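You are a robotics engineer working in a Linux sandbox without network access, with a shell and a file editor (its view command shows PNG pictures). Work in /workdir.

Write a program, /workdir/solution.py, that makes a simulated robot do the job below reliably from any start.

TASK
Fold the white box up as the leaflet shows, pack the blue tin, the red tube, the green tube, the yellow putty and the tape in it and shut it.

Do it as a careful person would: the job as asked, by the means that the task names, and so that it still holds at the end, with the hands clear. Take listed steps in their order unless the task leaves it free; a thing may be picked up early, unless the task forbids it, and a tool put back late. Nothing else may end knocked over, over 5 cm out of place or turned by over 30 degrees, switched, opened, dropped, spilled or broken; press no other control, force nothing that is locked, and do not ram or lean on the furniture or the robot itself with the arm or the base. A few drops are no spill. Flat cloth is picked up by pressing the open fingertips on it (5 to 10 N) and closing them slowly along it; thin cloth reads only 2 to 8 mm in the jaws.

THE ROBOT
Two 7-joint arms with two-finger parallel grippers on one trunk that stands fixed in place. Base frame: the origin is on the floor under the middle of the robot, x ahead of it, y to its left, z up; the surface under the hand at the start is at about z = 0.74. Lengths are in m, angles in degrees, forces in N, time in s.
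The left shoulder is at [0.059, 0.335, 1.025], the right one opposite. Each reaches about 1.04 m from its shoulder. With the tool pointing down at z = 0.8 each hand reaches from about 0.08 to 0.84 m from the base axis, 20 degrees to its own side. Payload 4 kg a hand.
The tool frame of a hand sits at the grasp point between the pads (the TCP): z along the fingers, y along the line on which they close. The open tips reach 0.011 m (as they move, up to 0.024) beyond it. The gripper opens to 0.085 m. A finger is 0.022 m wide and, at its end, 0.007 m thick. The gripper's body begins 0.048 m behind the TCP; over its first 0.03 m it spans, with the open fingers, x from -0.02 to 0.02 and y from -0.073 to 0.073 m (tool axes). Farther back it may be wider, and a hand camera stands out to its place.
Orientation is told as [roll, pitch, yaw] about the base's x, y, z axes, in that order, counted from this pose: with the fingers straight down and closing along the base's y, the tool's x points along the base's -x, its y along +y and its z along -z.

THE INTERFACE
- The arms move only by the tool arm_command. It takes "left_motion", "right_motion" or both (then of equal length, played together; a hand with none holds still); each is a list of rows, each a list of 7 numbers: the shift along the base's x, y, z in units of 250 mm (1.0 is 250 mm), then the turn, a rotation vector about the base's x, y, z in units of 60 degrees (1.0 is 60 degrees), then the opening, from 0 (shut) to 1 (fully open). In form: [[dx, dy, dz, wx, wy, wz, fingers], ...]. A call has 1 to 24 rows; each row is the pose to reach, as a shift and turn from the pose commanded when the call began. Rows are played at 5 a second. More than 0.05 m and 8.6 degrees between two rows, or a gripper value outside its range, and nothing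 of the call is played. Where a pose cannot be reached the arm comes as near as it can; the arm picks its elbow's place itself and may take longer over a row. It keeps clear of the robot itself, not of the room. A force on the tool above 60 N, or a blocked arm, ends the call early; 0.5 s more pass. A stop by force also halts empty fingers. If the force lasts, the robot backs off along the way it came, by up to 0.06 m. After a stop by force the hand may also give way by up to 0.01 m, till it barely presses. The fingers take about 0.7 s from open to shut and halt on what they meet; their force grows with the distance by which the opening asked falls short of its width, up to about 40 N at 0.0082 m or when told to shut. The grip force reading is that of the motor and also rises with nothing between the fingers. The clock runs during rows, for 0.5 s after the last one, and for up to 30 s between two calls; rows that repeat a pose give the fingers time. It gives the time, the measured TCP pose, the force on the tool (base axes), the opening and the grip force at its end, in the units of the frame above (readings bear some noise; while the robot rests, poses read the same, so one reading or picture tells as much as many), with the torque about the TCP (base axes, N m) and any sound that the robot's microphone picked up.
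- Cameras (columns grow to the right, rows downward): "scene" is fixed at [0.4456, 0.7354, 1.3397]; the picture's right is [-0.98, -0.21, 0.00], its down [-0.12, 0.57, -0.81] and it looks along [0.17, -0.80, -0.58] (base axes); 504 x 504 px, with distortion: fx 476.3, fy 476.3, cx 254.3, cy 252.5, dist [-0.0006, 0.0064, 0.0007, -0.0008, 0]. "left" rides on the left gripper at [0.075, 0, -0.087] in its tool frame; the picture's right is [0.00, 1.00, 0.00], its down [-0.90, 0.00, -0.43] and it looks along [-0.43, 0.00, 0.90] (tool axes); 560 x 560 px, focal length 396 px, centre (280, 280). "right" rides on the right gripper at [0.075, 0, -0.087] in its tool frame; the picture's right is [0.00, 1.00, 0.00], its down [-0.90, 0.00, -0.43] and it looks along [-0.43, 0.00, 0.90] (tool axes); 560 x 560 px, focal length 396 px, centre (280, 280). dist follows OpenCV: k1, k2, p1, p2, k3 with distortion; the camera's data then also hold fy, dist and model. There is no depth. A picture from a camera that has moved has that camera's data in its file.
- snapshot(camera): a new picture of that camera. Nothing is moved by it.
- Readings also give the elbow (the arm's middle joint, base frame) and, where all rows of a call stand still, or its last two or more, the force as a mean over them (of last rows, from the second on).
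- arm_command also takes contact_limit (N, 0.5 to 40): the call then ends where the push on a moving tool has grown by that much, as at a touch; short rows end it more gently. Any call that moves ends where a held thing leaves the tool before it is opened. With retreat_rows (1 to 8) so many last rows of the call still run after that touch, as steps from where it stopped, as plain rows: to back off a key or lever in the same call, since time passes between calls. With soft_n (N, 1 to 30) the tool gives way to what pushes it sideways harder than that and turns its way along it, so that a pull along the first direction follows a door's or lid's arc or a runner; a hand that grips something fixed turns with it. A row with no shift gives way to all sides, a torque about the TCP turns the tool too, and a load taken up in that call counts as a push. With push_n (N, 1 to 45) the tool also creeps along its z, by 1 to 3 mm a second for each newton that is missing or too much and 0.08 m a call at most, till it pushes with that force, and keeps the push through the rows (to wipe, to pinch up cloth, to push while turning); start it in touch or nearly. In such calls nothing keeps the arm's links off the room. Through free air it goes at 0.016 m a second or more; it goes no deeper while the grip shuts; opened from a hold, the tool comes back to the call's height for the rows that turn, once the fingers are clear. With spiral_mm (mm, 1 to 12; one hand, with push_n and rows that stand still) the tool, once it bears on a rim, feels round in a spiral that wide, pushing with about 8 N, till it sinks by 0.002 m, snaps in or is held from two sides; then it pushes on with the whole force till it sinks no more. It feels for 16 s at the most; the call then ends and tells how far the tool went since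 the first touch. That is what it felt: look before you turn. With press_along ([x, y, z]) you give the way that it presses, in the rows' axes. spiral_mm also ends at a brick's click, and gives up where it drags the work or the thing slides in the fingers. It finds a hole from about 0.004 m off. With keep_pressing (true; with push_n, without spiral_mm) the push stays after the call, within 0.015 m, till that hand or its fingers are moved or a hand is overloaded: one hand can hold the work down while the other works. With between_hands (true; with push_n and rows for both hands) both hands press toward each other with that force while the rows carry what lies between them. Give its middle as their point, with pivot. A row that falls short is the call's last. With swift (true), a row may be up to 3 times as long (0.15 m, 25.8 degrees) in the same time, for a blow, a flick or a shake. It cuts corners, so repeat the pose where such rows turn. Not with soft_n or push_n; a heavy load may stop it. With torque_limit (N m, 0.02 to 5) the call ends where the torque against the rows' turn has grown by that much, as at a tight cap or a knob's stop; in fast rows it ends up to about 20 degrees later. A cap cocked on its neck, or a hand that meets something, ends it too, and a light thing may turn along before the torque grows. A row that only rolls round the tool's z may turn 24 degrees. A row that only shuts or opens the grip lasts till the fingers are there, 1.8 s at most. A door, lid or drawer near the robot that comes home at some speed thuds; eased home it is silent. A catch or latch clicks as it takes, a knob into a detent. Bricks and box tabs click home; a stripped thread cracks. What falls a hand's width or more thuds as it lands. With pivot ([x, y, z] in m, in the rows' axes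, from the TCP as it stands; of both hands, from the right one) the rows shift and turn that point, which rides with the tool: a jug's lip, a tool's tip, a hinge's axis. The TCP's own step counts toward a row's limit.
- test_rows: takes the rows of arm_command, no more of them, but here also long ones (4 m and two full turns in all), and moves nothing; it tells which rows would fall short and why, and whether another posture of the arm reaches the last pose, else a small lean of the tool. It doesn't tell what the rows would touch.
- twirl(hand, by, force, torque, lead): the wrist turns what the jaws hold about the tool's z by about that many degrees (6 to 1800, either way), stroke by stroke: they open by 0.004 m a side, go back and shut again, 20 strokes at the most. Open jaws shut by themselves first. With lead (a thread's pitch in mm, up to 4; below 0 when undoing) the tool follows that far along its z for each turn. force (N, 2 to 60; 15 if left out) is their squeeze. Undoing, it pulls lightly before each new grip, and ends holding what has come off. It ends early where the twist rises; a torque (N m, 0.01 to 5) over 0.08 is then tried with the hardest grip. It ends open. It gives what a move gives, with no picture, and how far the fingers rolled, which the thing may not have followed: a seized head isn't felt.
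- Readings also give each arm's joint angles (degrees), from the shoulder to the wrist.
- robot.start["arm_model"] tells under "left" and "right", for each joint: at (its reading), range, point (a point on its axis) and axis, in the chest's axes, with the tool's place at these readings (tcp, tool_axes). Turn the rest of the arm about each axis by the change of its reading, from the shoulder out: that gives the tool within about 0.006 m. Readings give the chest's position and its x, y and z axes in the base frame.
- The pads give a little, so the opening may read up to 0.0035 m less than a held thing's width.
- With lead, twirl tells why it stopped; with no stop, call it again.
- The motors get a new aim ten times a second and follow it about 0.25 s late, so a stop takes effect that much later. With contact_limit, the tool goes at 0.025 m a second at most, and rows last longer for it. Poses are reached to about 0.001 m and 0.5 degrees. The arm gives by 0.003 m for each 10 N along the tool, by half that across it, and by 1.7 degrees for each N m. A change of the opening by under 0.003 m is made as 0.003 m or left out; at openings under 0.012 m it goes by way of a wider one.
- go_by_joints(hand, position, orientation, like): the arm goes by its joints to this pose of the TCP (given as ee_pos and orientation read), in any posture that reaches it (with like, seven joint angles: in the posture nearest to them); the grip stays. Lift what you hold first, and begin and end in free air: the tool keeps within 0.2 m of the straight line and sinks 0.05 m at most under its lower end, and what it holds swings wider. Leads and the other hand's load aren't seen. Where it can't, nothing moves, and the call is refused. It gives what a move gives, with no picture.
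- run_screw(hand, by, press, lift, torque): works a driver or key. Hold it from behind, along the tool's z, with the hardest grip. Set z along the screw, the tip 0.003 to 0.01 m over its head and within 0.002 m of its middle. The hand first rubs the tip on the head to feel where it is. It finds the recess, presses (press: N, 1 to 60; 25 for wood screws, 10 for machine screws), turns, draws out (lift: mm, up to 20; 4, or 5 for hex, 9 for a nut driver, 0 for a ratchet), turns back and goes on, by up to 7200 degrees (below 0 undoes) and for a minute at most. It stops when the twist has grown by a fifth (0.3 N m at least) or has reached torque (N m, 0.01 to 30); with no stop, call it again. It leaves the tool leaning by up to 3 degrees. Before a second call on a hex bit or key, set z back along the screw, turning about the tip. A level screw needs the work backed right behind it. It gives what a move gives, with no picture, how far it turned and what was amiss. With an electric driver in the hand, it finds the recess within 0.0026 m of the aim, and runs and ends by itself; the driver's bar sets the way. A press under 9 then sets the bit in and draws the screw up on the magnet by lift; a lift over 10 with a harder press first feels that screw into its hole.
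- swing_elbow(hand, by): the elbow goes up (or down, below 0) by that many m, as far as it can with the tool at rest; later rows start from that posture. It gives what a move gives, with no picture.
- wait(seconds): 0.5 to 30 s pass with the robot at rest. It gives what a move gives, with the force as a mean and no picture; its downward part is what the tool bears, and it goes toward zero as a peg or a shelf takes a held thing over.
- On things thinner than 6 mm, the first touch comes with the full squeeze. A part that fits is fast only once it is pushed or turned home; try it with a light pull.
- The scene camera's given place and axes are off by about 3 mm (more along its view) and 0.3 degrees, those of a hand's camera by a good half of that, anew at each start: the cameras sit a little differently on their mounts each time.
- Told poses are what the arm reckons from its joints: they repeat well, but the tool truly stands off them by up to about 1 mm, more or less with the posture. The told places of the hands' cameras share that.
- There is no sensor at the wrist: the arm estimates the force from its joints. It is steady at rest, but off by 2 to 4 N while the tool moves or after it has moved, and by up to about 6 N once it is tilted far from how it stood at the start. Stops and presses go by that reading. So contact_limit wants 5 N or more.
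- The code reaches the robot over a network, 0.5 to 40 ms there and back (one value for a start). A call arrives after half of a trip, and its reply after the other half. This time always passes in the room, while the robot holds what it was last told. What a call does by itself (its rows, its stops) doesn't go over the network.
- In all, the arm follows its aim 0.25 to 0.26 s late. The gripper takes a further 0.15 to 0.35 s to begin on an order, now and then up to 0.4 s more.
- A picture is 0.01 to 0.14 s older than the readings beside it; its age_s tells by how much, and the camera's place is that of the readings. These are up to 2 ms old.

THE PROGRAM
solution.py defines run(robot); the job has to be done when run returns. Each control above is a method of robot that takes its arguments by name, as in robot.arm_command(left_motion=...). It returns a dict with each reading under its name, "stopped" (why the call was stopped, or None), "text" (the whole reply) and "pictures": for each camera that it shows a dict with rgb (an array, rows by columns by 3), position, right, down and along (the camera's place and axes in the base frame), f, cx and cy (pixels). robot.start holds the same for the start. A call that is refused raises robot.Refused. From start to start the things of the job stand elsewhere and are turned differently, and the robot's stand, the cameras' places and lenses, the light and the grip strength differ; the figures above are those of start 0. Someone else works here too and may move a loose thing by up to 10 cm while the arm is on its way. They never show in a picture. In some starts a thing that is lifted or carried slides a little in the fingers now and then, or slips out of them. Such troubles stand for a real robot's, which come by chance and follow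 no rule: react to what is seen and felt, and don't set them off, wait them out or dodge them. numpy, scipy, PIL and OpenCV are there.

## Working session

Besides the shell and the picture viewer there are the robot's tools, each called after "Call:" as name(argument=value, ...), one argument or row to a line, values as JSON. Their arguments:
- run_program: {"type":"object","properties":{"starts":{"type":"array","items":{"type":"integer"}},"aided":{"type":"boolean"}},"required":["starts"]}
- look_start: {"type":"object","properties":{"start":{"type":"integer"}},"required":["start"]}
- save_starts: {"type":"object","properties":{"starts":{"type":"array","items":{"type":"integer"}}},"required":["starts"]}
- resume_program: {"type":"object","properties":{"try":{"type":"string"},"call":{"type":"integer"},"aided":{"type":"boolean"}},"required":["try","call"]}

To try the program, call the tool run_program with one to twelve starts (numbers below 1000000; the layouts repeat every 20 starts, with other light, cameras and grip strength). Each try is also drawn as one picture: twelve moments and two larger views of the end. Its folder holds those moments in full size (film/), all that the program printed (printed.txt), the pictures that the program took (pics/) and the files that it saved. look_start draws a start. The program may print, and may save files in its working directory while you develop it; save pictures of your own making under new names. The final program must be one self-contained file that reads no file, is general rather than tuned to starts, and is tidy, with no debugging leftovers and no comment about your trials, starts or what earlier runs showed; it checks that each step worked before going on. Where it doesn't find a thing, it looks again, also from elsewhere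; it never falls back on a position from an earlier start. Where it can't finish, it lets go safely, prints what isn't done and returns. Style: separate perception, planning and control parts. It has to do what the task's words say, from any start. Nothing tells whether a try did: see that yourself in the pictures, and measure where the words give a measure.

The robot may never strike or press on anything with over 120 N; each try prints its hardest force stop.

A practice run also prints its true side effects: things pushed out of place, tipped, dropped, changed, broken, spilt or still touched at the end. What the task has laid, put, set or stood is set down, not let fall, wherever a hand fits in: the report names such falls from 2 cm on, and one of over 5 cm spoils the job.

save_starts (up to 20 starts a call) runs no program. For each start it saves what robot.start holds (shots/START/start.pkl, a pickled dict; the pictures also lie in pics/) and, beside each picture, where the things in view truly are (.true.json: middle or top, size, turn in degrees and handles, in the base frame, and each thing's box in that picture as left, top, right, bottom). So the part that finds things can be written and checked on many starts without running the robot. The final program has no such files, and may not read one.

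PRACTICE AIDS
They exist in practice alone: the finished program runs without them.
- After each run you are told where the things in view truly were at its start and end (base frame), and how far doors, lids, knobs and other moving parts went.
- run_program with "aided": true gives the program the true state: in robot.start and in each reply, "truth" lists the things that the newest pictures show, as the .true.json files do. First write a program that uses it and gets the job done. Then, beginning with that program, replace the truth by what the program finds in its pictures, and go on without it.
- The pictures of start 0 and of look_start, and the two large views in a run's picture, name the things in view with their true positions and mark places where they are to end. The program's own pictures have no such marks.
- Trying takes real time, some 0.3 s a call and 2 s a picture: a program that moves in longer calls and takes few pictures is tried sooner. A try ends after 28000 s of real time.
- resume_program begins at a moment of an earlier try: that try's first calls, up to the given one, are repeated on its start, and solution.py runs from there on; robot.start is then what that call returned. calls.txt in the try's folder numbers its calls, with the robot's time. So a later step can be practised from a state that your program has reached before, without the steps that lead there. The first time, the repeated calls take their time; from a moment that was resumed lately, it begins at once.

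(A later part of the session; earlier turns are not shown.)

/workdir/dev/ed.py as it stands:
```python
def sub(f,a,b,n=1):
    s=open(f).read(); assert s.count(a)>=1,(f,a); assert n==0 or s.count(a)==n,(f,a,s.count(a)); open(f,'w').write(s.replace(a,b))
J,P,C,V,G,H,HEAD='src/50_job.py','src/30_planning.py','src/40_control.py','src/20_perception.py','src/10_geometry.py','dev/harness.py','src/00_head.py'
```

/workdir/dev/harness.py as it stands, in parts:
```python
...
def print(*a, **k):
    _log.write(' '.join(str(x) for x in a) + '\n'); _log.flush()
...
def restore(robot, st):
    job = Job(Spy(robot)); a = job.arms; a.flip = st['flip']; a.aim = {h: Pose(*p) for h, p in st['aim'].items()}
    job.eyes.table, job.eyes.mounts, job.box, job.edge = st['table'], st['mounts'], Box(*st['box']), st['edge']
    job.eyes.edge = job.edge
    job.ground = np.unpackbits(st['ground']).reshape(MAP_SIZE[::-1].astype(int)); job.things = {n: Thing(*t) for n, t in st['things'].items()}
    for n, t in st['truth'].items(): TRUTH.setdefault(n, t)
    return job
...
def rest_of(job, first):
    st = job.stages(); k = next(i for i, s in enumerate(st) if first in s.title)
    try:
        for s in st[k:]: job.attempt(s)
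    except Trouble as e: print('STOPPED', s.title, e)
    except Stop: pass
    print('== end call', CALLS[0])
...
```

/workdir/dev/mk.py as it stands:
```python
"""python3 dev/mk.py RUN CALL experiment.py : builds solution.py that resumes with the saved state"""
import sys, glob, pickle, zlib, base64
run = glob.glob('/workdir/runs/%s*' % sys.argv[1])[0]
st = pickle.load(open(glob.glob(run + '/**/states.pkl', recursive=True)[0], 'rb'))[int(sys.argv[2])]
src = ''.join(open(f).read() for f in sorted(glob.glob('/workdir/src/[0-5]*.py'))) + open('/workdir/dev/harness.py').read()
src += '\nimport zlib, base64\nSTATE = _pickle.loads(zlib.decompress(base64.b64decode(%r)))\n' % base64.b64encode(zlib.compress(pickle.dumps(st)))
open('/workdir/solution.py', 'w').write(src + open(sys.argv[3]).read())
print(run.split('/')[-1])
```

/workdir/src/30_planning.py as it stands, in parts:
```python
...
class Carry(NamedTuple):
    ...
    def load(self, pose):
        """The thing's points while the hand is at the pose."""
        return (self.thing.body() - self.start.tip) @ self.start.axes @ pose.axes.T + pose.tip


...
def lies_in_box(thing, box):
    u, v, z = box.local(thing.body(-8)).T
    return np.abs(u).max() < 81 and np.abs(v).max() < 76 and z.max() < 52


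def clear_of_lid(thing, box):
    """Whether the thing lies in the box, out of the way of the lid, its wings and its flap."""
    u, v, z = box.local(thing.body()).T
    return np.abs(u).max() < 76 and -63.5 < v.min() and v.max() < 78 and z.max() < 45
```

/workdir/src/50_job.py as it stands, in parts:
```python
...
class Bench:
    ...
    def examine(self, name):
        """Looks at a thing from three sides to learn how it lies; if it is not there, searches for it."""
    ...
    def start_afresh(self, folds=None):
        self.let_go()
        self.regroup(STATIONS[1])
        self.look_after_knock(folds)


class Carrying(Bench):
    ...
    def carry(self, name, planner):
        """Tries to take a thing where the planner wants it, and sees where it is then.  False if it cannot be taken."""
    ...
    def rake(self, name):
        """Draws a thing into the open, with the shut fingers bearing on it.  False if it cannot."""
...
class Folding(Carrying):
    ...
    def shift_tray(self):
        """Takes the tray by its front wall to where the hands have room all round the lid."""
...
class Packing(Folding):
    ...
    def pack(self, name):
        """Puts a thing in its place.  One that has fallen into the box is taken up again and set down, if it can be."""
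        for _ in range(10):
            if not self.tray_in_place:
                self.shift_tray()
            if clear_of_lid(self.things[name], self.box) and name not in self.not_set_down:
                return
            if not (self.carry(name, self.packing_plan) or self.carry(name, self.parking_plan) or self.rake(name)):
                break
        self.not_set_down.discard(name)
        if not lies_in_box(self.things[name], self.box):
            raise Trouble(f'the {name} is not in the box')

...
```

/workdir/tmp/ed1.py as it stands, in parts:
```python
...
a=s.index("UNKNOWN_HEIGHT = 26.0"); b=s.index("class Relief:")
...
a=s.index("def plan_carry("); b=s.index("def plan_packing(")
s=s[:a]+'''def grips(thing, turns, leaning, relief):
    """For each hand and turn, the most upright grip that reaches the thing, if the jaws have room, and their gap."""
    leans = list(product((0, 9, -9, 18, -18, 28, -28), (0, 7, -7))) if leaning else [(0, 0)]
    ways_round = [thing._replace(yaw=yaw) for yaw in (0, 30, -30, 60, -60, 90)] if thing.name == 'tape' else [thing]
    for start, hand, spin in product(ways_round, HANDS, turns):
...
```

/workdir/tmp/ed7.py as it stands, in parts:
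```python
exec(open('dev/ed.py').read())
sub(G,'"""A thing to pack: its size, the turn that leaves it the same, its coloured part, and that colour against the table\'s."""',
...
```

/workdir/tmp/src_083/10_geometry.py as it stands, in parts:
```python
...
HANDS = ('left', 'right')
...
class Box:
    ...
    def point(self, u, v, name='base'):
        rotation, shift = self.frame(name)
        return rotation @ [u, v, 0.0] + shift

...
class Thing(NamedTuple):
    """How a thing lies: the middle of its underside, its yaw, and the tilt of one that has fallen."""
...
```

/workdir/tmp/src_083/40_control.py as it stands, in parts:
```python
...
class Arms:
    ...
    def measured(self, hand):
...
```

Call:
run_program(
  starts=[511,514,517,522],
  aided=true,
)

```text
start 511: the program ran to its end; ended at 1840 s after 1050 calls; force stops 0; side effects: kit green was dropped, not set down; green tube was let fall 5 cm into its place; tape was let fall 5 cm into its place; picture: runs/087_start511/film.png
truly, at the start (base frame, m): white box middle [0.557, -0.008, 0.741], turned 179.0 degrees; blue tin middle [0.444, 0.359, 0.749], turned 71.0 degrees; white box inside top [0.557, -0.01, 0.742], turned 179.0 degrees; red tube middle [0.549, 0.207, 0.748], turned -22.0 degrees; green tube middle [0.531, -0.38, 0.748], turned -6.0 degrees; yellow putty middle [0.736, -0.324, 0.748], turned 80.0 degrees; tape middle [0.725, -0.13, 0.749], turned -3.0 degrees; white box lid middle [0.552, -0.204, 0.741], turned to 0.0 degrees (shut 90.0, open 0.0); white box lid flap middle [0.55, -0.295, 0.741], turned to 0.0 degrees (shut 90.0, open 0.0); white box right lid wing middle [0.456, -0.205, 0.741], turned to 0.0 degrees (shut 90.0, open 0.0); white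 box left lid wing middle [0.648, -0.209, 0.741], turned to 0.0 degrees (shut 90.0, open 0.0); white box back wall middle [0.554, -0.108, 0.741], turned to -0.0 degrees (shut 90.0, open 0.0); white box right back ear middle [0.449, -0.105, 0.741], turned to 0.0 degrees (shut 90.0, open 0.0); white box left back ear middle [0.66, -0.11, 0.741], turned to 0.0 degrees (shut 90.0, open 0.0); white box right front ear middle [0.454, 0.096, 0.741], turned to -0.0 degrees (shut 90.0, open 0.0); white box wall top middle [0.56, 0.119, 0.741], turned to -0.0 degrees (shut 90.0, open 0.0)
truly, at the end (base frame, m): white box middle [0.46, 0.083, 0.741], turned 180.0 degrees; white box inside top [0.46, 0.081, 0.742], turned 180.0 degrees; white box wall top middle [0.46, 0.156, 0.79], turned to 84.8 degrees (shut 90.0, open 0.0); white box lid middle [0.46, 0.076, 0.79], turned to 92.4 degrees (shut 90.0, open 0.0); white box lid flap middle [0.46, 0.148, 0.77], turned to 87.3 degrees (shut 90.0, open 0.0); white box inner wall middle [0.46, 0.152, 0.766], turned to 94.3 degrees (shut 90.0, open 0.0); white box front wall middle [0.46, 0.158, 0.766], turned to 89.4 degrees (shut 90.0, open 0.0); white box back wall middle [0.459, 0.006, 0.766], turned to 87.4 degrees (shut 90.0, open 0.0); white box left back ear middle [0.514, 0.009, 0.766], turned to 89.4 degrees (shut 90.0, open 0.0); white box left front ear middle [0.513, 0.155, 0.766], turned to 89.6 degrees (shut 90.0, open 0.0); white box left lid wing middle [0.538, 0.079, 0.771], turned to 87.8 degrees (shut 90.0, open 0.0); white box right lid wing middle [0.383, 0.08, 0.771], turned to 89.9 degrees (shut 90.0, open 0.0); white box left side middle [0.542, 0.082, 0.766], turned to 89.2 degrees (shut 90.0, open 0.0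); white box right side middle [0.378, 0.083, 0.766], turned to 89.2 degrees (shut 90.0, open 0.0); frame thumb nut middle [0.548, 0.43, 0.746], turned -90.0 degrees; frame thumb nut middle [0.602, 0.43, 0.746], turned -90.0 degrees
truly, parts that move: white box lid turns from 90 (shut) to 0 (open) degrees: 0 at the start, -1 to 92.4 on the way, 92.4 at the end; white box lid flap turns from 90 (shut) to 0 (open) degrees: 0 at the start, 0 to 109 on the way, 87.3 at the end; white box right lid wing turns from 90 (shut) to 0 (open) degrees: 0 at the start, 0 to 150.9 on the way, 89.9 at the end; white box left lid wing turns from 90 (shut) to 0 (open) degrees: 0 at the start, 0 to 147.1 on the way, 87.8 at the end; white box back wall turns from 90 (shut) to 0 (open) degrees: -0 at the start, -2.1 to 90.5 on the way, 87.4 at the end; white box right back ear turns from 90 (shut) to 0 (open) degrees: 0 at the start, -15 to 153.3 on the way, 89.5 at the end; white box left back ear turns from 90 (shut) to 0 (open) degrees: 0 at the start, -13.2 to 150.4 on the way, 89.4 at the end; white box right front ear turns from 90 (shut) to 0 (open) degrees: -0 at the start, -15.9 to 142.9 on the way, 89.6 at the end

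start 514: the program ran to its end; ended at 1805 s after 1034 calls; force stops 0; side effects: kit tape was dropped, not set down; tape was let fall 5 cm into its place; picture: runs/087_start514/film.png
truly, at the start (base frame, m): white box middle [0.505, 0.094, 0.741], turned 133.0 degrees; blue tin middle [0.373, 0.259, 0.749], turned 163.0 degrees; white box inside top [0.504, 0.093, 0.742], turned 133.0 degrees; red tube middle [0.537, 0.378, 0.748], turned -18.0 degrees; green tube middle [0.508, -0.3, 0.748], turned 15.0 degrees; yellow putty middle [0.692, -0.234, 0.748], turned 8.0 degrees; tape middle [0.41, -0.211, 0.749], turned 95.0 degrees; white box right front ear middle [0.508, 0.241, 0.741], turned to -0.0 degrees (shut 90.0, open 0.0); white box left lid wing middle [0.425, -0.111, 0.741], turned to 0.0 degrees (shut 90.0, open 0.0); white box right side middle [0.433, 0.172, 0.741], turned to 0.0 degrees (shut 90.0, open 0.0); white box front wall middle [0.578, 0.162, 0.741], turned to -0.0 degrees (shut 90.0, open 0.0); white box wall top middle [0.598, 0.181, 0.741], turned to -0.0 degrees (shut 90.0, open 0.0); easel upright middle [0.477, -0.415, 0.748], turned -90.0 degrees; white box inner wall middle [0.618, 0.199, 0.741], turned to -0.0 degrees (shut 90.0, open 0.0); white box left back ear middle [0.504, -0.051, 0.741], turned to 0.0 degrees (shut 90.0, open 0.0); white box right back ear middle [0.361, 0.104, 0.741], turned to 0.0 degrees (shut 90.0, open 0.0)
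truly, at the end (base frame, m): white box middle [0.412, 0.085, 0.741], turned 179.0 degrees; white box inside top [0.412, 0.084, 0.742], turned 179.0 degrees; white box wall top middle [0.413, 0.159, 0.79], turned to 86.4 degrees (shut 90.0, open 0.0); white box lid middle [0.412, 0.079, 0.79], turned to 92.4 degrees (shut 90.0, open 0.0); white box lid flap middle [0.413, 0.151, 0.77], turned to 87.3 degrees (shut 90.0, open 0.0); white box inner wall middle [0.413, 0.155, 0.766], turned to 92.7 degrees (shut 90.0, open 0.0); white box front wall middle [0.413, 0.161, 0.766], turned to 89.4 degrees (shut 90.0, open 0.0); white box back wall middle [0.411, 0.009, 0.766], turned to 87.4 degrees (shut 90.0, open 0.0); white box left back ear middle [0.466, 0.012, 0.765], turned to 89.4 degrees (shut 90.0, open 0.0); white box left front ear middle [0.465, 0.158, 0.765], turned to 89.6 degrees (shut 90.0, open 0.0); white box left lid wing middle [0.49, 0.081, 0.771], turned to 88.4 degrees (shut 90.0, open 0.0); white box right lid wing middle [0.335, 0.083, 0.771], turned to 90.6 degrees (shut 90.0, open 0.0); white box left side middle [0.493, 0.084, 0.766], turned to 89.8 degrees (shut 90.0, open 0.0); white box right side middle [0.33, 0.087, 0.766], turned to 89.2 degrees (shut 90.0, open 0.0)
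truly, parts that move: white box right front ear turns from 90 (shut) to 0 (open) degrees: -0 at the start, -19.9 to 143.4 on the way, 89.6 at the end; white box left lid wing turns from 90 (shut) to 0 (open) degrees: 0 at the start, 0 to 148.4 on the way, 88.4 at the end; white box right side turns from 90 (shut) to 0 (open) degrees: 0 at the start, 0 to 144.2 on the way, 89.2 at the end; white box front wall turns from 90 (shut) to 0 (open) degrees: -0 at the start, -1.6 to 90.7 on the way, 89.4 at the end; white box wall top turns from 90 (shut) to 0 (open) degrees: -0 at the start, -2.5 to 91 on the way, 86.4 at the end; white box inner wall turns from 90 (shut) to 0 (open) degrees: -0 at the start, -0 to 123.3 on the way, 92.7 at the end; white box left back ear turns from 90 (shut) to 0 (open) degrees: 0 at the start, -13.4 to 152.3 on the way, 89.4 at the end; white box right back ear turns from 90 (shut) to 0 (open) degrees: 0 at the start, -19.9 to 150.6 on the way, 89.5 at the end

start 517: the program ran to its end; ended at 1695 s after 951 calls; force stops 0; side effects: none; picture: runs/087_start517/film.png
truly, at the start (base frame, m): white box middle [0.536, 0.03, 0.741], turned -163.0 degrees; blue tin middle [0.723, 0.297, 0.749], turned 109.0 degrees; white box inside top [0.537, 0.028, 0.742], turned -163.0 degrees; red tube middle [0.551, 0.289, 0.748], turned -3.0 degrees; green tube middle [0.56, -0.368, 0.748], turned 8.0 degrees; yellow putty middle [0.75, -0.231, 0.748], turned 96.0 degrees; tape middle [0.772, -0.11, 0.749], turned -129.0 degrees; white box right back ear middle [0.464, -0.096, 0.741], turned to 0.0 degrees (shut 90.0, open 0.0); white box right lid wing middle [0.501, -0.188, 0.741], turned to 0.0 degrees (shut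 90.0, open 0.0); white box right front ear middle [0.406, 0.097, 0.741], turned to -0.0 degrees (shut 90.0, open 0.0); white box wall top middle [0.5, 0.151, 0.741], turned to -0.0 degrees (shut 90.0, open 0.0); white box front wall middle [0.508, 0.125, 0.741], turned to -0.0 degrees (shut 90.0, open 0.0); white box inner wall middle [0.493, 0.177, 0.741], turned to -0.0 degrees (shut 90.0, open 0.0); white box right side middle [0.435, -0.001, 0.741], turned to -0.0 degrees (shut 90.0, open 0.0); white box back wall middle [0.565, -0.066, 0.741], turned to -0.0 degrees (shut 90.0, open 0.0); white box lid middle [0.592, -0.158, 0.741], turned to 0.0 degrees (shut 90.0, open 0.0)
truly, at the end (base frame, m): white box middle [0.462, 0.086, 0.741], turned -179.0 degrees; white box inside top [0.462, 0.085, 0.742], turned -179.0 degrees; white box wall top middle [0.461, 0.159, 0.79], turned to 84.3 degrees (shut 90.0, open 0.0); white box lid middle [0.462, 0.08, 0.791], turned to 91.9 degrees (shut 90.0, open 0.0); white box lid flap middle [0.461, 0.152, 0.771], turned to 87.7 degrees (shut 90.0, open 0.0); white box inner wall middle [0.461, 0.156, 0.766], turned to 94.8 degrees (shut 90.0, open 0.0); white box front wall middle [0.461, 0.162, 0.766], turned to 89.4 degrees (shut 90.0, open 0.0); white box back wall middle [0.462, 0.01, 0.766], turned to 87.4 degrees (shut 90.0, open 0.0); white box left back ear middle [0.517, 0.014, 0.766], turned to 89.5 degrees (shut 90.0, open 0.0); white box right front ear middle [0.409, 0.159, 0.766], turned to 89.6 degrees (shut 90.0, open 0.0); white box left front ear middle [0.513, 0.16, 0.766], turned to 89.6 degrees (shut 90.0, open 0.0); white box left lid wing middle [0.539, 0.084, 0.772], turned to 88.4 degrees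 (shut 90.0, open 0.0); white box right lid wing middle [0.385, 0.083, 0.772], turned to 90.8 degrees (shut 90.0, open 0.0); white box left side middle [0.543, 0.087, 0.766], turned to 89.1 degrees (shut 90.0, open 0.0); white box right side middle [0.38, 0.086, 0.766], turned to 89.1 degrees (shut 90.0, open 0.0); frame thumb nut middle [0.548, 0.43, 0.746], turned -90.0 degrees
truly, parts that move: white box right back ear turns from 90 (shut) to 0 (open) degrees: 0 at the start, -13.5 to 151.3 on the way, 89.5 at the end; white box right lid wing turns from 90 (shut) to 0 (open) degrees: 0 at the start, 0 to 152.6 on the way, 90.8 at the end; white box right front ear turns from 90 (shut) to 0 (open) degrees: -0 at the start, -13.6 to 141.7 on the way, 89.6 at the end; white box wall top turns from 90 (shut) to 0 (open) degrees: -0 at the start, -3.4 to 90.6 on the way, 84.3 at the end; white box front wall turns from 90 (shut) to 0 (open) degrees: -0 at the start, -2 to 90.7 on the way, 89.4 at the end; white box inner wall turns from 90 (shut) to 0 (open) degrees: -0 at the start, -0 to 123.7 on the way, 94.8 at the end; white box right side turns from 90 (shut) to 0 (open) degrees: -0 at the start, -0 to 142.3 on the way, 89.1 at the end; white box back wall turns from 90 (shut) to 0 (open) degrees: -0 at the start, -1.9 to 90.5 on the way, 87.4 at the end

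start 522: the program ran to its end; ended at 1570 s after 867 calls; force stops 0; side effects: none; picture: runs/087_start522/film.png
truly, at the start (base frame, m): white box middle [0.392, -0.035, 0.741], turned -1.0 degrees; blue tin middle [0.469, 0.357, 0.749], turned -51.0 degrees; white box inside top [0.392, -0.034, 0.742], turned -1.0 degrees; red tube middle [0.319, 0.32, 0.748], turned 2.0 degrees; green tube middle [0.426, -0.308, 0.748], turned 13.0 degrees; yellow putty middle [0.531, -0.31, 0.748], turned 142.0 degrees; tape middle [0.615, -0.345, 0.749], turned 118.0 degrees; white box right lid wing middle [0.49, 0.163, 0.741], turned to 0.0 degrees (shut 90.0, open 0.0); white box lid middle [0.394, 0.16, 0.741], turned to 0.0 degrees (shut 90.0, open 0.0); white box right back ear middle [0.498, 0.063, 0.741], turned to 0.0 degrees (shut 90.0, open 0.0); white box lid flap middle [0.395, 0.252, 0.741], turned to 0.0 degrees (shut 90.0, open 0.0); white box back wall middle [0.393, 0.065, 0.741], turned to -0.0 degrees (shut 90.0, open 0.0); white box inner wall middle [0.39, -0.189, 0.741], turned to -0.0 degrees (shut 90.0, open 0.0); easel upright middle [0.427, -0.465, 0.748], turned -90.0 degrees; white box wall top middle [0.39, -0.162, 0.741], turned to -0.0 degrees (shut 90.0, open 0.0); white box left lid wing middle [0.298, 0.165, 0.741], turned to 0.0 degrees (shut 90.0, open 0.0)
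truly, at the end (base frame, m): white box middle [0.379, -0.086, 0.741], turned 0.0 degrees; white box inside top [0.379, -0.084, 0.742], turned 0.0 degrees; white box wall top middle [0.379, -0.159, 0.79], turned to 86.6 degrees (shut 90.0, open 0.0); white box lid middle [0.379, -0.079, 0.79], turned to 92.7 degrees (shut 90.0, open 0.0); white box lid flap middle [0.379, -0.151, 0.769], turned to 87.0 degrees (shut 90.0, open 0.0); white box inner wall middle [0.379, -0.155, 0.766], turned to 92.5 degrees (shut 90.0, open 0.0); white box front wall middle [0.379, -0.161, 0.766], turned to 89.4 degrees (shut 90.0, open 0.0); white box back wall middle [0.379, -0.009, 0.766], turned to 87.5 degrees (shut 90.0, open 0.0); white box right back ear middle [0.434, -0.013, 0.765], turned to 89.4 degrees (shut 90.0, open 0.0); white box right front ear middle [0.431, -0.159, 0.765], turned to 89.6 degrees (shut 90.0, open 0.0); white box right lid wing middle [0.457, -0.083, 0.771], turned to 88.8 degrees (shut 90.0, open 0.0); white box left lid wing middle [0.302, -0.082, 0.771], turned to 90.5 degrees (shut 90.0, open 0.0); white box right side middle [0.46, -0.086, 0.766], turned to 89.9 degrees (shut 90.0, open 0.0); white box left side middle [0.297, -0.085, 0.766], turned to 89.2 degrees (shut 90.0, open 0.0); easel upright middle [0.427, -0.465, 0.748], turned -90.0 degrees; easel upright middle [0.427, -0.517, 0.748], turned -90.0 degrees
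truly, parts that move: white box right lid wing turns from 90 (shut) to 0 (open) degrees: 0 at the start, 0 to 148.8 on the way, 88.8 at the end; white box lid turns from 90 (shut) to 0 (open) degrees: 0 at the start, -0.7 to 92.7 on the way, 92.7 at the end; white box right back ear turns from 90 (shut) to 0 (open) degrees: 0 at the start, -14 to 151.4 on the way, 89.4 at the end; white box lid flap turns from 90 (shut) to 0 (open) degrees: 0 at the start, 0 to 108.6 on the way, 87 at the end; white box back wall turns from 90 (shut) to 0 (open) degrees: -0 at the start, -2 to 90.5 on the way, 87.5 at the end; white box inner wall turns from 90 (shut) to 0 (open) degrees: -0 at the start, -0 to 123.1 on the way, 92.5 at the end; white box wall top turns from 90 (shut) to 0 (open) degrees: -0 at the start, -3.3 to 90.3 on the way, 86.6 at the end; white box left lid wing turns from 90 (shut) to 0 (open) degrees: 0 at the start, 0 to 151.7 on the way, 90.5 at the end
```

```bash
cd /workdir && cat src/[0-5]*.py > solution.py; for d in runs/087*; do echo "## $d"; grep -E "DROP|RAKE|GAVE|TROUBLE|MISHAP|== end|Stopped|folded, packed|== check|== shut" $d/log.txt | cut -c1-110; done
```

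```text
## runs/087_start511
  MISHAP the blue tin is not in the jaws call 483 
  DROP [ 27. -89.  54.] -> blue u73 v-145 z9 y16 t180 call 518
  DROP [-59. -75.  62.] -> red u-13 v-142 z8 y4 t170 call 584
  DROP [-32.  57.  62.] -> green u-16 v65 z10 y5 t10 call 638
    RAKE L [-34.  55.  19.] > [-39.  36.] call 661
    RAKE L [-39.  54.  19.] > [-50.  37.] call 685
    RAKE L [-45.  52.  19.] > [-25.  52.] call 709
    RAKE L [-46.  52.  19.] > [-11.  51.] call 734
    RAKE L [-46.  52.  19.] > [-32.  38.] call 759
    RAKE L [-33.  38.  19.] > [-19.  51.] call 783
    RAKE L [-20.  51.  19.] > [-38.  41.] call 808
    RAKE L [-33.  45.  19.] > [-16.  54.] call 832
    RAKE L [-18.  58.  19.] > [ 1. 62.] call 857
  DROP [-83.  47.  62.] -> yellow u-97 v38 z22 y67 t90 call 899
  DROP [-47. -20.  61.] -> tape u-45 v-20 z11 y-24 t0 call 966
== check_packing call 1003
== shut_lid call 1021
The box is folded, packed and shut.
== end call 1050 real 1072 cpu 95
## runs/087_start514
  TROUBLE in loosen_flap : stopped in row 8 (left hand): the arm was blocked (arm near the robot's body); the 
  DROP [ 20. -53.  54.] -> blue u30 v-128 z9 y-179 t0 call 568
  DROP [-36. -68.  62.] -> red u-39 v10 z10 y49 t10 call 618
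  DROP [-60.  58.  62.] -> green u-34 v60 z10 y7 t10 call 689
    RAKE L [-49.  55.  19.] > [-44.  35.] call 712
    RAKE L [-48.  51.  19.] > [-28.  51.] call 736
    RAKE L [-47.  51.  19.] > [-12.  51.] call 761
    RAKE L [-47.  51.  19.] > [-32.  37.] call 786
    RAKE L [-33.  38.  19.] > [-47.  53.] call 810
  DROP [-91.  48.  62.] -> yellow u-99 v49 z22 y-178 t90 call 868
  DROP [-56. -13.  61.] -> tape u-55 v-14 z11 y27 t0 call 938
== check_packing call 987
== shut_lid call 1005
The box is folded, packed and shut.
== end call 1034 real 1070 cpu 87
## runs/087_start517
  DROP [-20. -57.  54.] -> blue u-31 v-5 z11 y6 t180 call 482
  DROP [-4.  0. 54.] -> red u18 v39 z10 y-27 t170 call 548
  DROP [-88.  58.  62.] -> green u-34 v55 z10 y-16 t10 call 602
    RAKE L [-42.  57.  19.] > [-23.  51.] call 625
    RAKE L [-48.  56.  19.] > [-38.  38.] call 649
    RAKE L [-43.  51.  19.] > [-9. 60.] call 673
  DROP [-74.  45.  62.] -> yellow u-63 v53 z24 y-94 t90 call 744
    RAKE L [-65.  54.  46.] > [-48.  23.] call 767
  MISHAP stopped in row 6 (right hand): the held thing left the tool; the commanded pose is now the call 831 [
  DROP [-107.   27.   61.] -> tape u-106 v26 z9 y176 t0 call 867
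== check_packing call 904
== shut_lid call 922
The box is folded, packed and shut.
== end call 951 real 1006 cpu 104
## runs/087_start522
  DROP [-10. -18.  54.] -> blue u-10 v-19 z11 y174 t0 call 469
  MISHAP stopped in row 3 (left hand): the held thing left the tool; the commanded pose is now the  call 519 [
  DROP [-13. -22.  62.] -> green u9 v-54 z28 y8 t10 call 572
    RAKE L [ -5. -56.  41.] > [ -5. -36.] call 595
    RAKE L [ -3. -44.  41.] > [ -3. -24.] call 619
  DROP [-105. -102.   62.] -> yellow u-103 v-101 z8 y-163 t0 call 682
  DROP [-62. -38.  61.] -> tape u-43 v-44 z24 y-90 t90 call 743
    RAKE L [-41. -45.  45.] > [-59. -15.] call 766
== check_packing call 820
== shut_lid call 838
The box is folded, packed and shut.
== end call 867 real 942 cpu 81
```

```bash
cd /workdir && for d in runs/087_start511 runs/087_start514; do echo "## $d"; sed -n '/== pack tape/,/== shut/p' $d/log.txt | cut -c1-150; done; sed -n '/== pack green/,/== pack yellow/p' runs/087_start511/log.txt | grep -v "look true" | cut -c1-120; grep -n -B3 -A8 "TROUBLE" runs/087_start514/log.txt | cut -c1-420; sed -n 253,256p src/30_planning.py; grep -n "^FINGER\|^KNUCKLE" -A1 src/10_geometry.py; sed -n 206,213p src/10_geometry.py
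```

```text
## runs/087_start511
== pack tape call 950
    close right tape 725 -130 -3 z9 err 0.8 -0.0 0
    carry tape right turn 180 lean [0. 0.] gap 12 to [505.7 104.7   1.3] call 957 
    width 44.8 g23
  DROP [-47. -20.  61.] -> tape u-45 v-20 z11 y-24 t0 call 966
  look true 111 79 179.1/0 err [1.  0.9 0.4] BACK~31 t=1714
    EXAM tape u-42 v-25 z11 y-23 t0 | err [ 0.  0. -2.] t0 p3
    close left tape 504 105 -23 z11 err -1.4 1.2 0
    carry tape left turn 180 lean [0. 0.] gap 3 to [509.   99.8  -0.5] call 993 
    width 45.6 g24
    close left tape 509 100 7 z11 err -1.7 -0.2 0
== check_packing call 1003
  look true 111 79 179.1/0 err [1.5 1.1 0.3]  t=1762
== shut_lid call 1021
## runs/087_start514
== pack tape call 919
   !! stops so far: 1
   !! stops so far: 1
   !! stops so far: 1
   !! stops so far: 1
    close right tape 466 -356 67 z9 err 0.5 -0.9 0
   !! stops so far: 1
    carry tape right turn 180 lean [0. 0.] gap 12 to [456.6 104.4   0.4] call 928 
   !! stops so far: 1
   !! stops so far: 1
   !! stops so far: 1
    width 45.1 g28
   !! stops so far: 1
   !! stops so far: 1
   !! stops so far: 1
   !! stops so far: 1
   !! stops so far: 1
  DROP [-56. -13.  61.] -> tape u-55 v-14 z11 y27 t0 call 938
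   !! stops so far: 1
   !! stops so far: 1
   !! stops so far: 1
   !! stops so far: 1
   !! stops so far: 1
  look true 111 80 178.2/0 err [0.9 1.3 0.4] BACK~31 t=1657
   !! stops so far: 1
   !! stops so far: 1
   !! stops so far: 1
   !! stops so far: 1
    EXAM tape u-53 v-18 z11 y28 t0 | err [ 1. -0. -2.] t0 p3
   !! stops so far: 1
   !! stops so far: 1
   !! stops so far: 1
   !! stops so far: 1
   !! stops so far: 1
   !! stops so far: 1
   !! stops so far: 1
    EXAM tape u-53 v-18 z11 y28 t0 | err [ 1. -0. -2.] t0 p3
    carry tape left turn 180 lean [0. 0.] gap 3 to [459.2 100.1  -1.4] call 976 
   !! stops so far: 1
   !! stops so far: 1
   !! stops so far: 1
   !! stops so far: 1
    width 43.2 g22
   !! stops so far: 1
   !! stops so far: 1
   !! stops so far: 1
   !! stops so far: 1
   !! stops so far: 1
   !! stops so far: 1
    close left tape 458 102 24 z11 err -0.7 -0.3 0
== check_packing call 987
   !! stops so far: 1
   !! stops so far: 1
  look true 112 82 178.7/0 err [1.3 1.3 0.2]  t=1727
   !! stops so far: 1
   !! stops so far: 1
   !! stops so far: 1
   !! stops so far: 1
== shut_lid call 1005
== pack green tube call 621
    close right green tube 531 -380 -6 z8 err 0.4 -0.3 0
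    carry green tube right turn 180 lean [0. 0.] gap 12 to [438.6  26.4   1.3] call 628 
    width 22.4 g24
  DROP [-32.  57.  62.] -> green u-16 v65 z10 y5 t10 call 638
    EXAM green u-16 v65 z10 y5 t10 | err [-1. -0.  0.] t0 p3
    RAKE L [-34.  55.  19.] > [-39.  36.] call 661
    EXAM green u-22 v59 z10 y4 t10 | err [-0.  1.  0.] t0 p3
    RAKE L [-39.  54.  19.] > [-50.  37.] call 685
    EXAM green u-29 v53 z10 y1 t10 | err [-0.  1.  0.] t0 p3
    RAKE L [-45.  52.  19.] > [-25.  52.] call 709
    EXAM green u-29 v53 z10 y1 t10 | err [ 0.  1. -0.] t0 p3
    RAKE L [-46.  52.  19.] > [-11.  51.] call 734
    EXAM green u-29 v53 z10 y1 t10 | err [0. 0. 0.] t0 p3
    RAKE L [-46.  52.  19.] > [-32.  38.] call 759
    EXAM green u-17 v39 z10 y3 t10 | err [0. 0. 0.] t0 p3
    RAKE L [-33.  38.  19.] > [-19.  51.] call 783
    EXAM green u-4 v52 z10 y2 t10 | err [-0.  0.  0.] t0 p3
    RAKE L [-20.  51.  19.] > [-38.  41.] call 808
    EXAM green u-18 v44 z10 y-1 t10 | err [-0. -1.  0.] t0 p3
    RAKE L [-33.  45.  19.] > [-16.  54.] call 832
    EXAM green u-3 v56 z10 y-4 t10 | err [-0. -0.  0.] t0 p3
    RAKE L [-18.  58.  19.] > [ 1. 62.] call 857
    EXAM green u15 v62 z10 y-5 t10 | err [-1. -1.  0.] t0 p3
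== pack yellow putty call 882
22-   ~~ descent l [ -94. -145.    4.] 1.0 from far front ear
23-  look true 92 18 180.0/0 err [ 1.  -1.1  0.1]  t=279
24-   !! stops so far: 1 / stopped in row 8 (left hand): the arm was blocked (arm near the robot's body); the commanded pose is now the measured one
25:  TROUBLE in loosen_flap : stopped in row 8 (left hand): the arm was blocked (arm near the robot's body); the commanded pose is now the measured one call 199 {'left': array([245.2, -27.5, -23.8, 180.3, -20.2,   0.1,   0. ]), 'right': array([ 393.2, -259. ,    4.3, -179.9,    9.7,    0. ,    0. ])}
26-   !! stops so far: 1
27-   !! stops so far: 1
28-   !! stops so far: 1
29-   !! stops so far: 1
30-   !! stops so far: 1
31-   !! stops so far: 1
32-  SHORT {'FLAP': 8}
33-  look true 92 18 180.0/0 err [ 0.8 -0.7 -0. ] FLAP~0(8) t=316
GAPS = (12, 8, 5, 3)
SLOTS = {'blue tin': (18, -33.5), 'red tube': (22, 18.5), 'green tube': (22, 56.5),
         'yellow putty': (-49, 40), 'tape': (-47, -20)}

71:FINGER = [(0.0, s) for s in range(0, 40, 2)] + [(4.5, 0.0)] + [(11.5, s) for s in range(6, 40, 2)]
72:KNUCKLE = [(11.5 + 1.3 * s, 38.0 + s) for s in range(3, 16, 3)]
73-HAND = np.array([(x, y, -72) for x in (-20, 0, 20) for y in range(-72, 73, 18)]

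THINGS = {
    'blue tin': Kind(74, 50, 18, 180, _block(74, 50, 18), (-3.0, -0.33), (-1.0, -0.05)),
    'red tube': Kind(88, 28, 20, 360, _tube_colours(), (0.1, 3.0), (0.55, 3.0)),
    'green tube': Kind(88, 28, 20, 360, _tube_colours(), (-0.1, 1.0), (-2.0, -0.24)),
    'yellow putty': Kind(44, 32, 17, 180, _block(44, 32, 17), (0.42, 3.0), (-0.05, 0.17)),
    'tape': Kind(46, 46, 18, 1, _ring(46, 18), (-0.45, 0.03), (0.19, 0.75)),
}
```

```bash
cd /workdir && grep -v "stops so far: 1$" runs/087_start514/log.txt | sed -n 1,34p | cut -c1-170; sed -n '/    def tip_up/,/the leaflet/p' src/50_job.py; python3 - <<'E'
import pickle, numpy as np
np.set_printoptions(precision=0, suppress=True, linewidth=200)
J=pickle.load(open('runs/087_start514/jlog.pkl','rb'))
for j in J:
    if 186<=j[0]<=201 or 226<=j[0]<=236: print(j[0], j[1][:5], np.array(j[4]), np.array(j[6])*1000, np.array(j[8]))
E
sed -n 153,182p src/30_planning.py
```

```text
  survey flip 1.0 box [505.   94.4 133. ] err [ 0.1 -0.9  0.2] edge 299.7
    b 373 259 163 z9 err 0.4 -0.3 0 | r 537 378 -18 z8 err -1.4 -0.1 0 | g 508 -300 15 z8 err 0.9 -1.1 1 | y 692 -234 8 z8 err -0.0 -1.1 -0 | t 410 -211 95 z9 err 0.9 -1.
== loosen_wing call 29
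    close left blue tin 373 259 163 z9 err -0.7 -0.4 1
    carry blue tin left turn 0 lean [0. 0.] gap 12 to [369.7 328.  180. ] call 37 park
    width 49.9 g28
    close left blue tin 371 328 180 z9 err -0.7 -0.4 -0
    close right green tube 508 -300 15 z8 err 0.2 -1.5 -0
    carry green tube right turn 180 lean [0. 0.] gap 12 to [ 549.7 -296.     0. ] call 54 park
    width 22.3 g28
    close right green tube 550 -296 -1 z8 err -0.8 -0.8 1
    close right tape 410 -211 95 z9 err 0.5 -1.0 0
    carry tape right turn 180 lean [0. 0.] gap 12 to [ 465.7 -356.     0. ] call 69 park
    width 42.8 g28
    close right tape 466 -356 67 z9 err 0.3 -0.8 0
  look true 131 38 167.3/0 err [ 0.9 -1.3  0. ]  t=146
  look true 94 17 180.7/0 err [ 0.8 -1.3  0.1]  t=168
  look true 94 17 180.7/0 err [ 0.9 -1.2  0.1] NW=34 t=211
== loosen_far_side call 142
  look true 99 18 180.4/0 err [ 0.6 -1.4  0.1] FS=24 FW=22 t=257
== loosen_flap call 168
   ~~ descent l [ -94. -145.    4.] 1.0 from far front ear
  look true 92 18 180.0/0 err [ 1.  -1.1  0.1]  t=279
   !! stops so far: 1 / stopped in row 8 (left hand): the arm was blocked (arm near the robot's body); the commanded pose is now the measured one
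  TROUBLE in loosen_flap : stopped in row 8 (left hand): the arm was blocked (arm near the robot's body); the commanded pose is now the measured one call 199 {'left': arr
  SHORT {'FLAP': 8}
  look true 92 18 180.0/0 err [ 0.8 -0.7 -0. ] FLAP~0(8) t=316
== loosen_flap call 213
  look true 96 18 179.3/0 err [ 0.6 -1.2  0.1] FLAP~17 t=364
== loosen_inner_wall call 238
  look true 97 18 180.4/0 err [ 0.6 -1.4  0. ] INNER~17 t=411
== fold_sides call 264
   ~~ descent l [ -95. -145.    4.] 0.8 from far front ear
  look true 92 18 179.9/0 err [ 0.5 -1.4 -0. ]  t=436
    def tip_up(self, holder, hold, lifter, grip, name, angle):
        """Holds a flap down and lifts the rest of the blank by its overhanging edge."""
        box, arms = self.box, self.arms
        posture = box.pose(0, 0, 0, AWAY[lifter], lean_under(box))
        path = tip_path(box, name, grip, posture, steps(-2, angle, 3))
        start = path[0].shifted(box.way(14, 0))
        self.hover(**{holder: hold, lifter: start._replace(lean_x=0.0)})
        self.lean_over_edge(lifter, start, 45)
        arms.press(holder, hold, HOLD_FORCE)
        arms.move(STEADY, **{lifter: [start, start] + path + [path[-1]] * 2})
        arms.wait(8)
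        middle = len(path) // 2
        arms.move(STEADY, **{lifter: path[:middle:-1]})
        eased = np.linspace(arms.aim[holder].z, CARD + 4, middle + 1)
        arms.move(STEADY, **{lifter: path[middle::-1], holder: [arms.aim[holder].raised(z) for z in eased]})
        arms.move(STEADY, **{lifter: start, holder: arms.aim[holder].shifted(UP * 15)})

    def scoop(self, box, hand, name, end, depth, top):
        """Pushes a low edge up and round with the pad of the leaning hand's outer finger.  Gives the path."""
        outward = PANELS[name].outward
        posture = box.pose(0, 0, 0, AWAY[hand], (0, 33 * outward[1]), 44)
        path = fold_path(box, name, PANELS[name].hinge, posture, depth, 0, top, end=end, scoop=True)
        start = path[0].shifted(box.way(*outward) * 12)
        self.hover(**{hand: start})
        self.arms.move(STEADY, **{hand: [start, start] + path + path[-1:]})
        return path

    # ---- A flat edge gives the fingers no hold: these steps bend four creases so that the edges stand off the table.

    def loosen_wing(self):
        self.slide_to_edge()
        self.hover(left=self.box.pose(130, 45, 0, 180), right=self.box.pose(-10, 225, 0, -180, (-25, 12)))
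        self.hold('right', -10, 225, (-25, 12))
        self.crease(self.box, 'left', 'near wing', (77.1, 198), 9, (180, (20, 0)), 62, 5, first=-8, floor=-40, back=10)
        self.hover(left=self.box.pose(130, 45, 0, 180, (15, 0)))

    def loosen_far_side(self):
        self.slide_to_edge()
        self.tip_up('right', self.box.pose(-98, 126, 0, -180, (2, 0), FULL_OPENING), 'left', 45, 'far side', 58)

    def loosen_flap(self):
        self.slide_to_edge()
        self.tip_up('right', self.box.pose(0, 277, 0, -180, (-10, 0)), 'left', 45, 'flap', 55)

    def loosen_inner_wall(self):
        self.slide_to_edge()
        self.tip_up('left', self.box.pose(0, -141, 0, 180, (-10, 0)), 'right', 30, 'inner wall', 58)

    # ---- the leaflet's steps
188 arm_c [ 70.  29.  11. 112.  -8.  39. -55.] [245. -28. 839.] [   0.    0. -180.]
189 swing [ 70.  29.  11. 112.  -8.  39. -55.] [245. -28. 840.] [   0.    0. -180.]
190 swing [ 70.  29.  11. 112.  -8.  39. -55.] [245. -28. 840.] [   0.    0. -180.]
191 arm_c [ 78.  32.  15. 116.  -4.  30. -62.] [243. -28. 809.] [   0.    6. -180.]
192 swing [ 78.  32.  15. 116.  -4.  30. -62.] [243. -28. 810.] [   0.    6. -180.]
193 arm_c [ 91.  33.  24. 120.   1.  25. -72.] [240. -28. 809.] [   0.   14. -180.]
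194 swing [ 83.  32.  13. 120.  16.  26. -87.] [240. -28. 809.] [   0.   14. -180.]
195 arm_c [ 94.  33.  21. 122.  21.  23. -96.] [237. -28. 808.] [   0.   20. -180.]
196 swing [ 94.  33.  22. 122.  21.  23. -96.] [237. -28. 808.] [   0.   20. -180.]
197 arm_c [ 94.  33.  22. 122.  21.  23. -96.] [237. -28. 808.] [   0.   20. -180.]
198 arm_c [ 94.  33.  22. 122.  21.  23. -96.] [237. -28. 808.] [   0.   20. -180.]
199 arm_c [ 95.  44.  23. 124.  20.  11. -98.] [237. -28. 739.] [   0.   20. -180.]
201 arm_c [ 95.  44.  23. 124.  20.  11. -98.] [237. -28. 739.] [   0.   20. -180.]
226 arm_c [ 88.  29.  13.  96.  17.  52. -87.] [ 250. -122.  923.] [   0.   20. -180.]
227 wait [ 88.  29.  13.  96.  17.  52. -87.] [ 251. -123.  923.] [   0.   20. -180.]
228 arm_c [ 89.  29.  16. 113.  21.  35. -92.] [251. -59. 855.] [   0.   20. -180.]
229 arm_c [  92.   45.   22.  122.   23.   10. -100.] [252. -28. 733.] [   0.   20. -180.]
230 arm_c [  94.   45.   22.  123.   22.   11. -101.] [238. -28. 733.] [   0.   20. -180.]
231 arm_c [ 92.  29.  18. 120.  23.  29. -96.] [238. -28. 838.] [   0.   20. -180.]
232 arm_c [ 91.  17.  16. 113.  20.  47. -90.] [238. -28. 933.] [   0.   20. -180.]
233 arm_c [ 56.  16.  18.  92.  -3.  69. -38.] [ 390.   48. 1024.] [  0.   4. 180.]
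234 swing [ 56.  16.  18.  92.  -3.  69. -38.] [ 390.   48. 1024.] [  0.   4. 180.]
235 swing [ 56.  16.  18.  92.  -3.  69. -38.] [ 390.   48. 1024.] [  0.   4. 180.]
236 wait [ 56.  16.  18.  92.  -3.  69. -38.] [ 390.   48. 1024.] [  0.   4. 180.]
def stretch(hand, pose):
    """The distance from the shoulder to the wrist."""
    return np.linalg.norm(pose.tip - pose.axes[:, 2] * WRIST_BACK - [59, 335 * SIDE[hand], 285])


def wrist_turn(hand, pose):
    """The last joint's angle, roughly, while the elbow is up."""
    return 177 - pose.yaw * SIDE[hand] + np.degrees(np.arctan2(pose.y * SIDE[hand] - 335, pose.x - 59))


def lean_under(box):
    """The lean of a hand that reaches under the overhanging edge, with its wrist clear of the trunk."""
    return min(np.degrees(np.arcsin((box.point(148, 0)[0] - 105) / WRIST_BACK)), 20.0), 0.0


def in_reach(hand, pose):
    return 270 < stretch(hand, pose) < 712 and -125 < wrist_turn(hand, pose) < 170 and pose.yaw * SIDE[hand] < 275


def reaching(hand, pose, reach=700):
    """The pose, leaning toward the shoulder as far as it must to be in reach."""
    toward = unit([59 - pose.x, 335 * SIDE[hand] - pose.y]) * 2
    for _ in range(25):
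        if stretch(hand, pose) > reach:
            pose = pose._replace(lean_x=pose.lean_x + toward[0], lean_y=pose.lean_y + toward[1])
    return pose


# ---- looking
```

```bash
cd /workdir && python3 - <<'E'
exec(open('dev/ed.py').read())
sub(J, '''        """Puts a thing in its place.  One that has fallen into the box is taken up again and set down, if it can be."""
        for _ in range(10):
            if not self.tray_in_place:
                self.shift_tray()
            if clear_of_lid(self.things[name], self.box) and name not in self.not_set_down:
                return
            if not (self.carry(name, self.packing_plan) or self.carry(name, self.parking_plan) or self.rake(name)):
                break
''', '''        """Puts a thing in its place.  One that has fallen into the box is taken out and packed anew, if it can be."""
        for _ in range(18):
            if not self.tray_in_place:
                self.shift_tray()
            thing, fallen = self.things[name], name in self.not_set_down
            if clear_of_lid(thing, self.box) and not fallen:
                return
            planners = [self.packing_plan, self.parking_plan]
            if fallen and lies_in_box(thing, self.box):
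                planners.reverse()
            if not (any(self.carry(name, planner) for planner in planners) or self.rake(name)):
                break
''')
E
cat > dev/e6.py <<'E'

def run(robot):
    job = restore(robot, STATE); a = job.arms
    a.aim = {h: a.measured(h) for h in HANDS}
    job.things['tape'] = Thing('tape', *job.box.point(-47, -20)[:2], 0.0)
    job.not_set_down.add('tape')
    job.start_afresh()
    job.examine('tape')
    rest_of(job, 'pack the tape')
E
python3 dev/mk.py 087_start511 950 dev/e6.py
```

```text
087_start511
```

Call:
resume_program(
  try="087_start511",
  call=966,
  aided=true,
)

```text
start 511: the program ran to its end; ended at 1862 s after 99 calls; force stops 0; side effects: kit green was dropped, not set down; green tube was let fall 5 cm into its place; tape was let fall 5 cm into its place; picture: runs/088_start511/film.png
truly, at the start (base frame, m): white box middle [0.557, -0.008, 0.741], turned 179.0 degrees; blue tin middle [0.444, 0.359, 0.749], turned 71.0 degrees; white box inside top [0.557, -0.01, 0.742], turned 179.0 degrees; red tube middle [0.549, 0.207, 0.748], turned -22.0 degrees; green tube middle [0.531, -0.38, 0.748], turned -6.0 degrees; yellow putty middle [0.736, -0.324, 0.748], turned 80.0 degrees; tape middle [0.725, -0.13, 0.749], turned -3.0 degrees; white box lid middle [0.552, -0.204, 0.741], turned to 0.0 degrees (shut 90.0, open 0.0); white box lid flap middle [0.55, -0.295, 0.741], turned to 0.0 degrees (shut 90.0, open 0.0); white box right lid wing middle [0.456, -0.205, 0.741], turned to 0.0 degrees (shut 90.0, open 0.0); white box left lid wing middle [0.648, -0.209, 0.741], turned to 0.0 degrees (shut 90.0, open 0.0); white box back wall middle [0.554, -0.108, 0.741],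 turned to -0.0 degrees (shut 90.0, open 0.0); white box right back ear middle [0.449, -0.105, 0.741], turned to 0.0 degrees (shut 90.0, open 0.0); white box left back ear middle [0.66, -0.11, 0.741], turned to 0.0 degrees (shut 90.0, open 0.0); white box right front ear middle [0.454, 0.096, 0.741], turned to -0.0 degrees (shut 90.0, open 0.0); white box wall top middle [0.56, 0.119, 0.741], turned to -0.0 degrees (shut 90.0, open 0.0)
truly, at the end (base frame, m): white box middle [0.461, 0.084, 0.741], turned 180.0 degrees; white box inside top [0.461, 0.083, 0.742], turned 180.0 degrees; white box wall top middle [0.461, 0.158, 0.79], turned to 84.9 degrees (shut 90.0, open 0.0); white box lid middle [0.461, 0.078, 0.79], turned to 92.6 degrees (shut 90.0, open 0.0); white box lid flap middle [0.461, 0.15, 0.77], turned to 87.1 degrees (shut 90.0, open 0.0); white box inner wall middle [0.461, 0.154, 0.766], turned to 94.2 degrees (shut 90.0, open 0.0); white box front wall middle [0.461, 0.16, 0.766], turned to 89.4 degrees (shut 90.0, open 0.0); white box back wall middle [0.46, 0.008, 0.766], turned to 87.5 degrees (shut 90.0, open 0.0); white box left back ear middle [0.515, 0.011, 0.766], turned to 89.4 degrees (shut 90.0, open 0.0); white box left front ear middle [0.514, 0.157, 0.766], turned to 89.6 degrees (shut 90.0, open 0.0); white box left lid wing middle [0.539, 0.081, 0.771], turned to 87.8 degrees (shut 90.0, open 0.0); white box right lid wing middle [0.384, 0.082, 0.771], turned to 89.9 degrees (shut 90.0, open 0.0); white box left side middle [0.542, 0.084, 0.766], turned to 89.2 degrees (shut 90.0, open 0.0); white box right side middle [0.379, 0.085, 0.766], turned to 89.2 degrees (shut 90.0, open 0.0); frame thumb nut middle [0.548, 0.43, 0.746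], turned -90.0 degrees; frame thumb nut middle [0.602, 0.43, 0.746], turned -90.0 degrees
truly, parts that move: white box lid turns from 90 (shut) to 0 (open) degrees: 0 at the start, -1 to 92.6 on the way, 92.6 at the end; white box lid flap turns from 90 (shut) to 0 (open) degrees: 0 at the start, 0 to 109 on the way, 87.1 at the end; white box right lid wing turns from 90 (shut) to 0 (open) degrees: 0 at the start, 0 to 150.9 on the way, 89.9 at the end; white box left lid wing turns from 90 (shut) to 0 (open) degrees: 0 at the start, 0 to 147.1 on the way, 87.8 at the end; white box back wall turns from 90 (shut) to 0 (open) degrees: -0 at the start, -2.1 to 90.5 on the way, 87.5 at the end; white box right back ear turns from 90 (shut) to 0 (open) degrees: 0 at the start, -15 to 153.3 on the way, 89.5 at the end; white box left back ear turns from 90 (shut) to 0 (open) degrees: 0 at the start, -13.2 to 150.4 on the way, 89.4 at the end; white box right front ear turns from 90 (shut) to 0 (open) degrees: -0 at the start, -15.9 to 142.9 on the way, 89.6 at the end
```

```bash
cd /workdir && cat src/[0-5]*.py > solution.py; cat runs/088_start511/log.txt | cut -c1-140
```

```text
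  look true 111 79 179.1/0 err [1.1 1.2 0.2] BACK~31 t=1714
    EXAM tape u-42 v-25 z11 y-22 t0 | err [ 0.  0. -2.] t0 p3
== pack tape call 23
    close left tape 504 105 -23 z11 err -1.6 0.4 0
    carry tape left turn 180 lean [0. 0.] gap 3 to [635.4 100.    0. ] call 27 park
    width 42.4 g19
    close left tape 636 99 -23 z9 err 0.4 0.1 0
    close left tape 636 99 -23 z9 err 0.5 0.3 0
    carry tape left turn 180 lean [0. 0.] gap 12 to [509.1  99.9  -0.7] call 42 
    width 45.6 g24
    close left tape 509 102 8 z11 err -0.9 0.1 0
== check_packing call 52
  look true 112 81 180.0/0 err [ 1.3  1.  -0.6]  t=1784
== shut_lid call 70
  look true 111 85 179.5/0 err [-1.9 -0.5 -0. ] BACK=88 LID=93 FLAP=87 t=1862
== end call 99
```

```bash
cd /workdir && python3 - <<'E'
exec(open('dev/ed.py').read())
sub(J, '''        """Puts a thing in its place.  One that has fallen into the box is taken out and packed anew, if it can be."""
        for _ in range(18):
            if not self.tray_in_place:
                self.shift_tray()
            thing, fallen = self.things[name], name in self.not_set_down
            if clear_of_lid(thing, self.box) and not fallen:
                return
            planners = [self.packing_plan, self.parking_plan]
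            if fallen and lies_in_box(thing, self.box):
                planners.reverse()
            if not (any(self.carry(name, planner) for planner in planners) or self.rake(name)):
                break
''', '''        """Puts a thing in its place.  One that has fallen into the box is taken up again and set down, if it can be."""
        for _ in range(18):
            if not self.tray_in_place:
                self.shift_tray()
            if clear_of_lid(self.things[name], self.box) and name not in self.not_set_down:
                return
            if not (self.carry(name, self.packing_plan) or self.carry(name, self.parking_plan) or self.rake(name)):
                break
''')
E
cat src/[0-5]*.py > solution.py; diff tmp/final_083.py solution.py; python3 -c "
import ast;src=open('solution.py').read();ast.parse(src);print(max(len(l) for l in src.splitlines()), len(src.splitlines()))"; grep -n "truth\|open(\|pickle\|imwrite\|print(" solution.py; cp solution.py tmp/final_089.py; rm -rf tmp/src_089; cp -r src tmp/src_089
```

```text
1090c1090
< def plan_rake(thing, relief):
---
> def plan_rake(thing, relief, futile):
1093c1093
<     The poses are at the height of the thing's top.
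---
>     The poses are at the height of the thing's top.  Strokes much like the futile ones are left out.
1106c1106,1108
<     for angle, length in sorted(product(range(0, 360, 15), (20, 35, 50)), key=promise, reverse=True):
---
>     strokes = [(angle, length) for angle, length in product(range(0, 360, 15), (20, 35, 50))
>                if all(np.linalg.norm(heading(angle) * length - way) > 14 for way in futile)]
>     for angle, length in sorted(strokes, key=promise, reverse=True):
1488a1491
>         self.futile_strokes = []
1583c1586
<         plan = plan_rake(thing, self.relief_round(name))
---
>         plan = plan_rake(thing, self.relief_round(name), self.futile_strokes)
1594a1598,1599
>         moved = self.things[name].distance(thing) > 6
>         self.futile_strokes = [] if moved else self.futile_strokes + [(end.tip - start.tip)[:2]]
1895c1900
<         for _ in range(10):
---
>         for _ in range(18):
120 1992
180:    def footprint(self, names=PANELS):
283:    def footprint(self):
426:    free |= grown(mapped(box.footprint()), 8) | grown(mapped([thing.footprint() for thing in things]), 16)
1120:    way = [cv2.convexHull(np.vstack(on_the_way(box, flat, share).footprint()).astype(np.float32))[:, 0]
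1124:    folding = flat.footprint() + tray.footprint(['base', 'lid', 'far wing', 'flap']) + scoops
1990:        print(f'Stopped: {trouble}.  Not done:', ', '.join(stage.title for stage in to_do))
1992:        print('The box is folded, packed and shut.')
```

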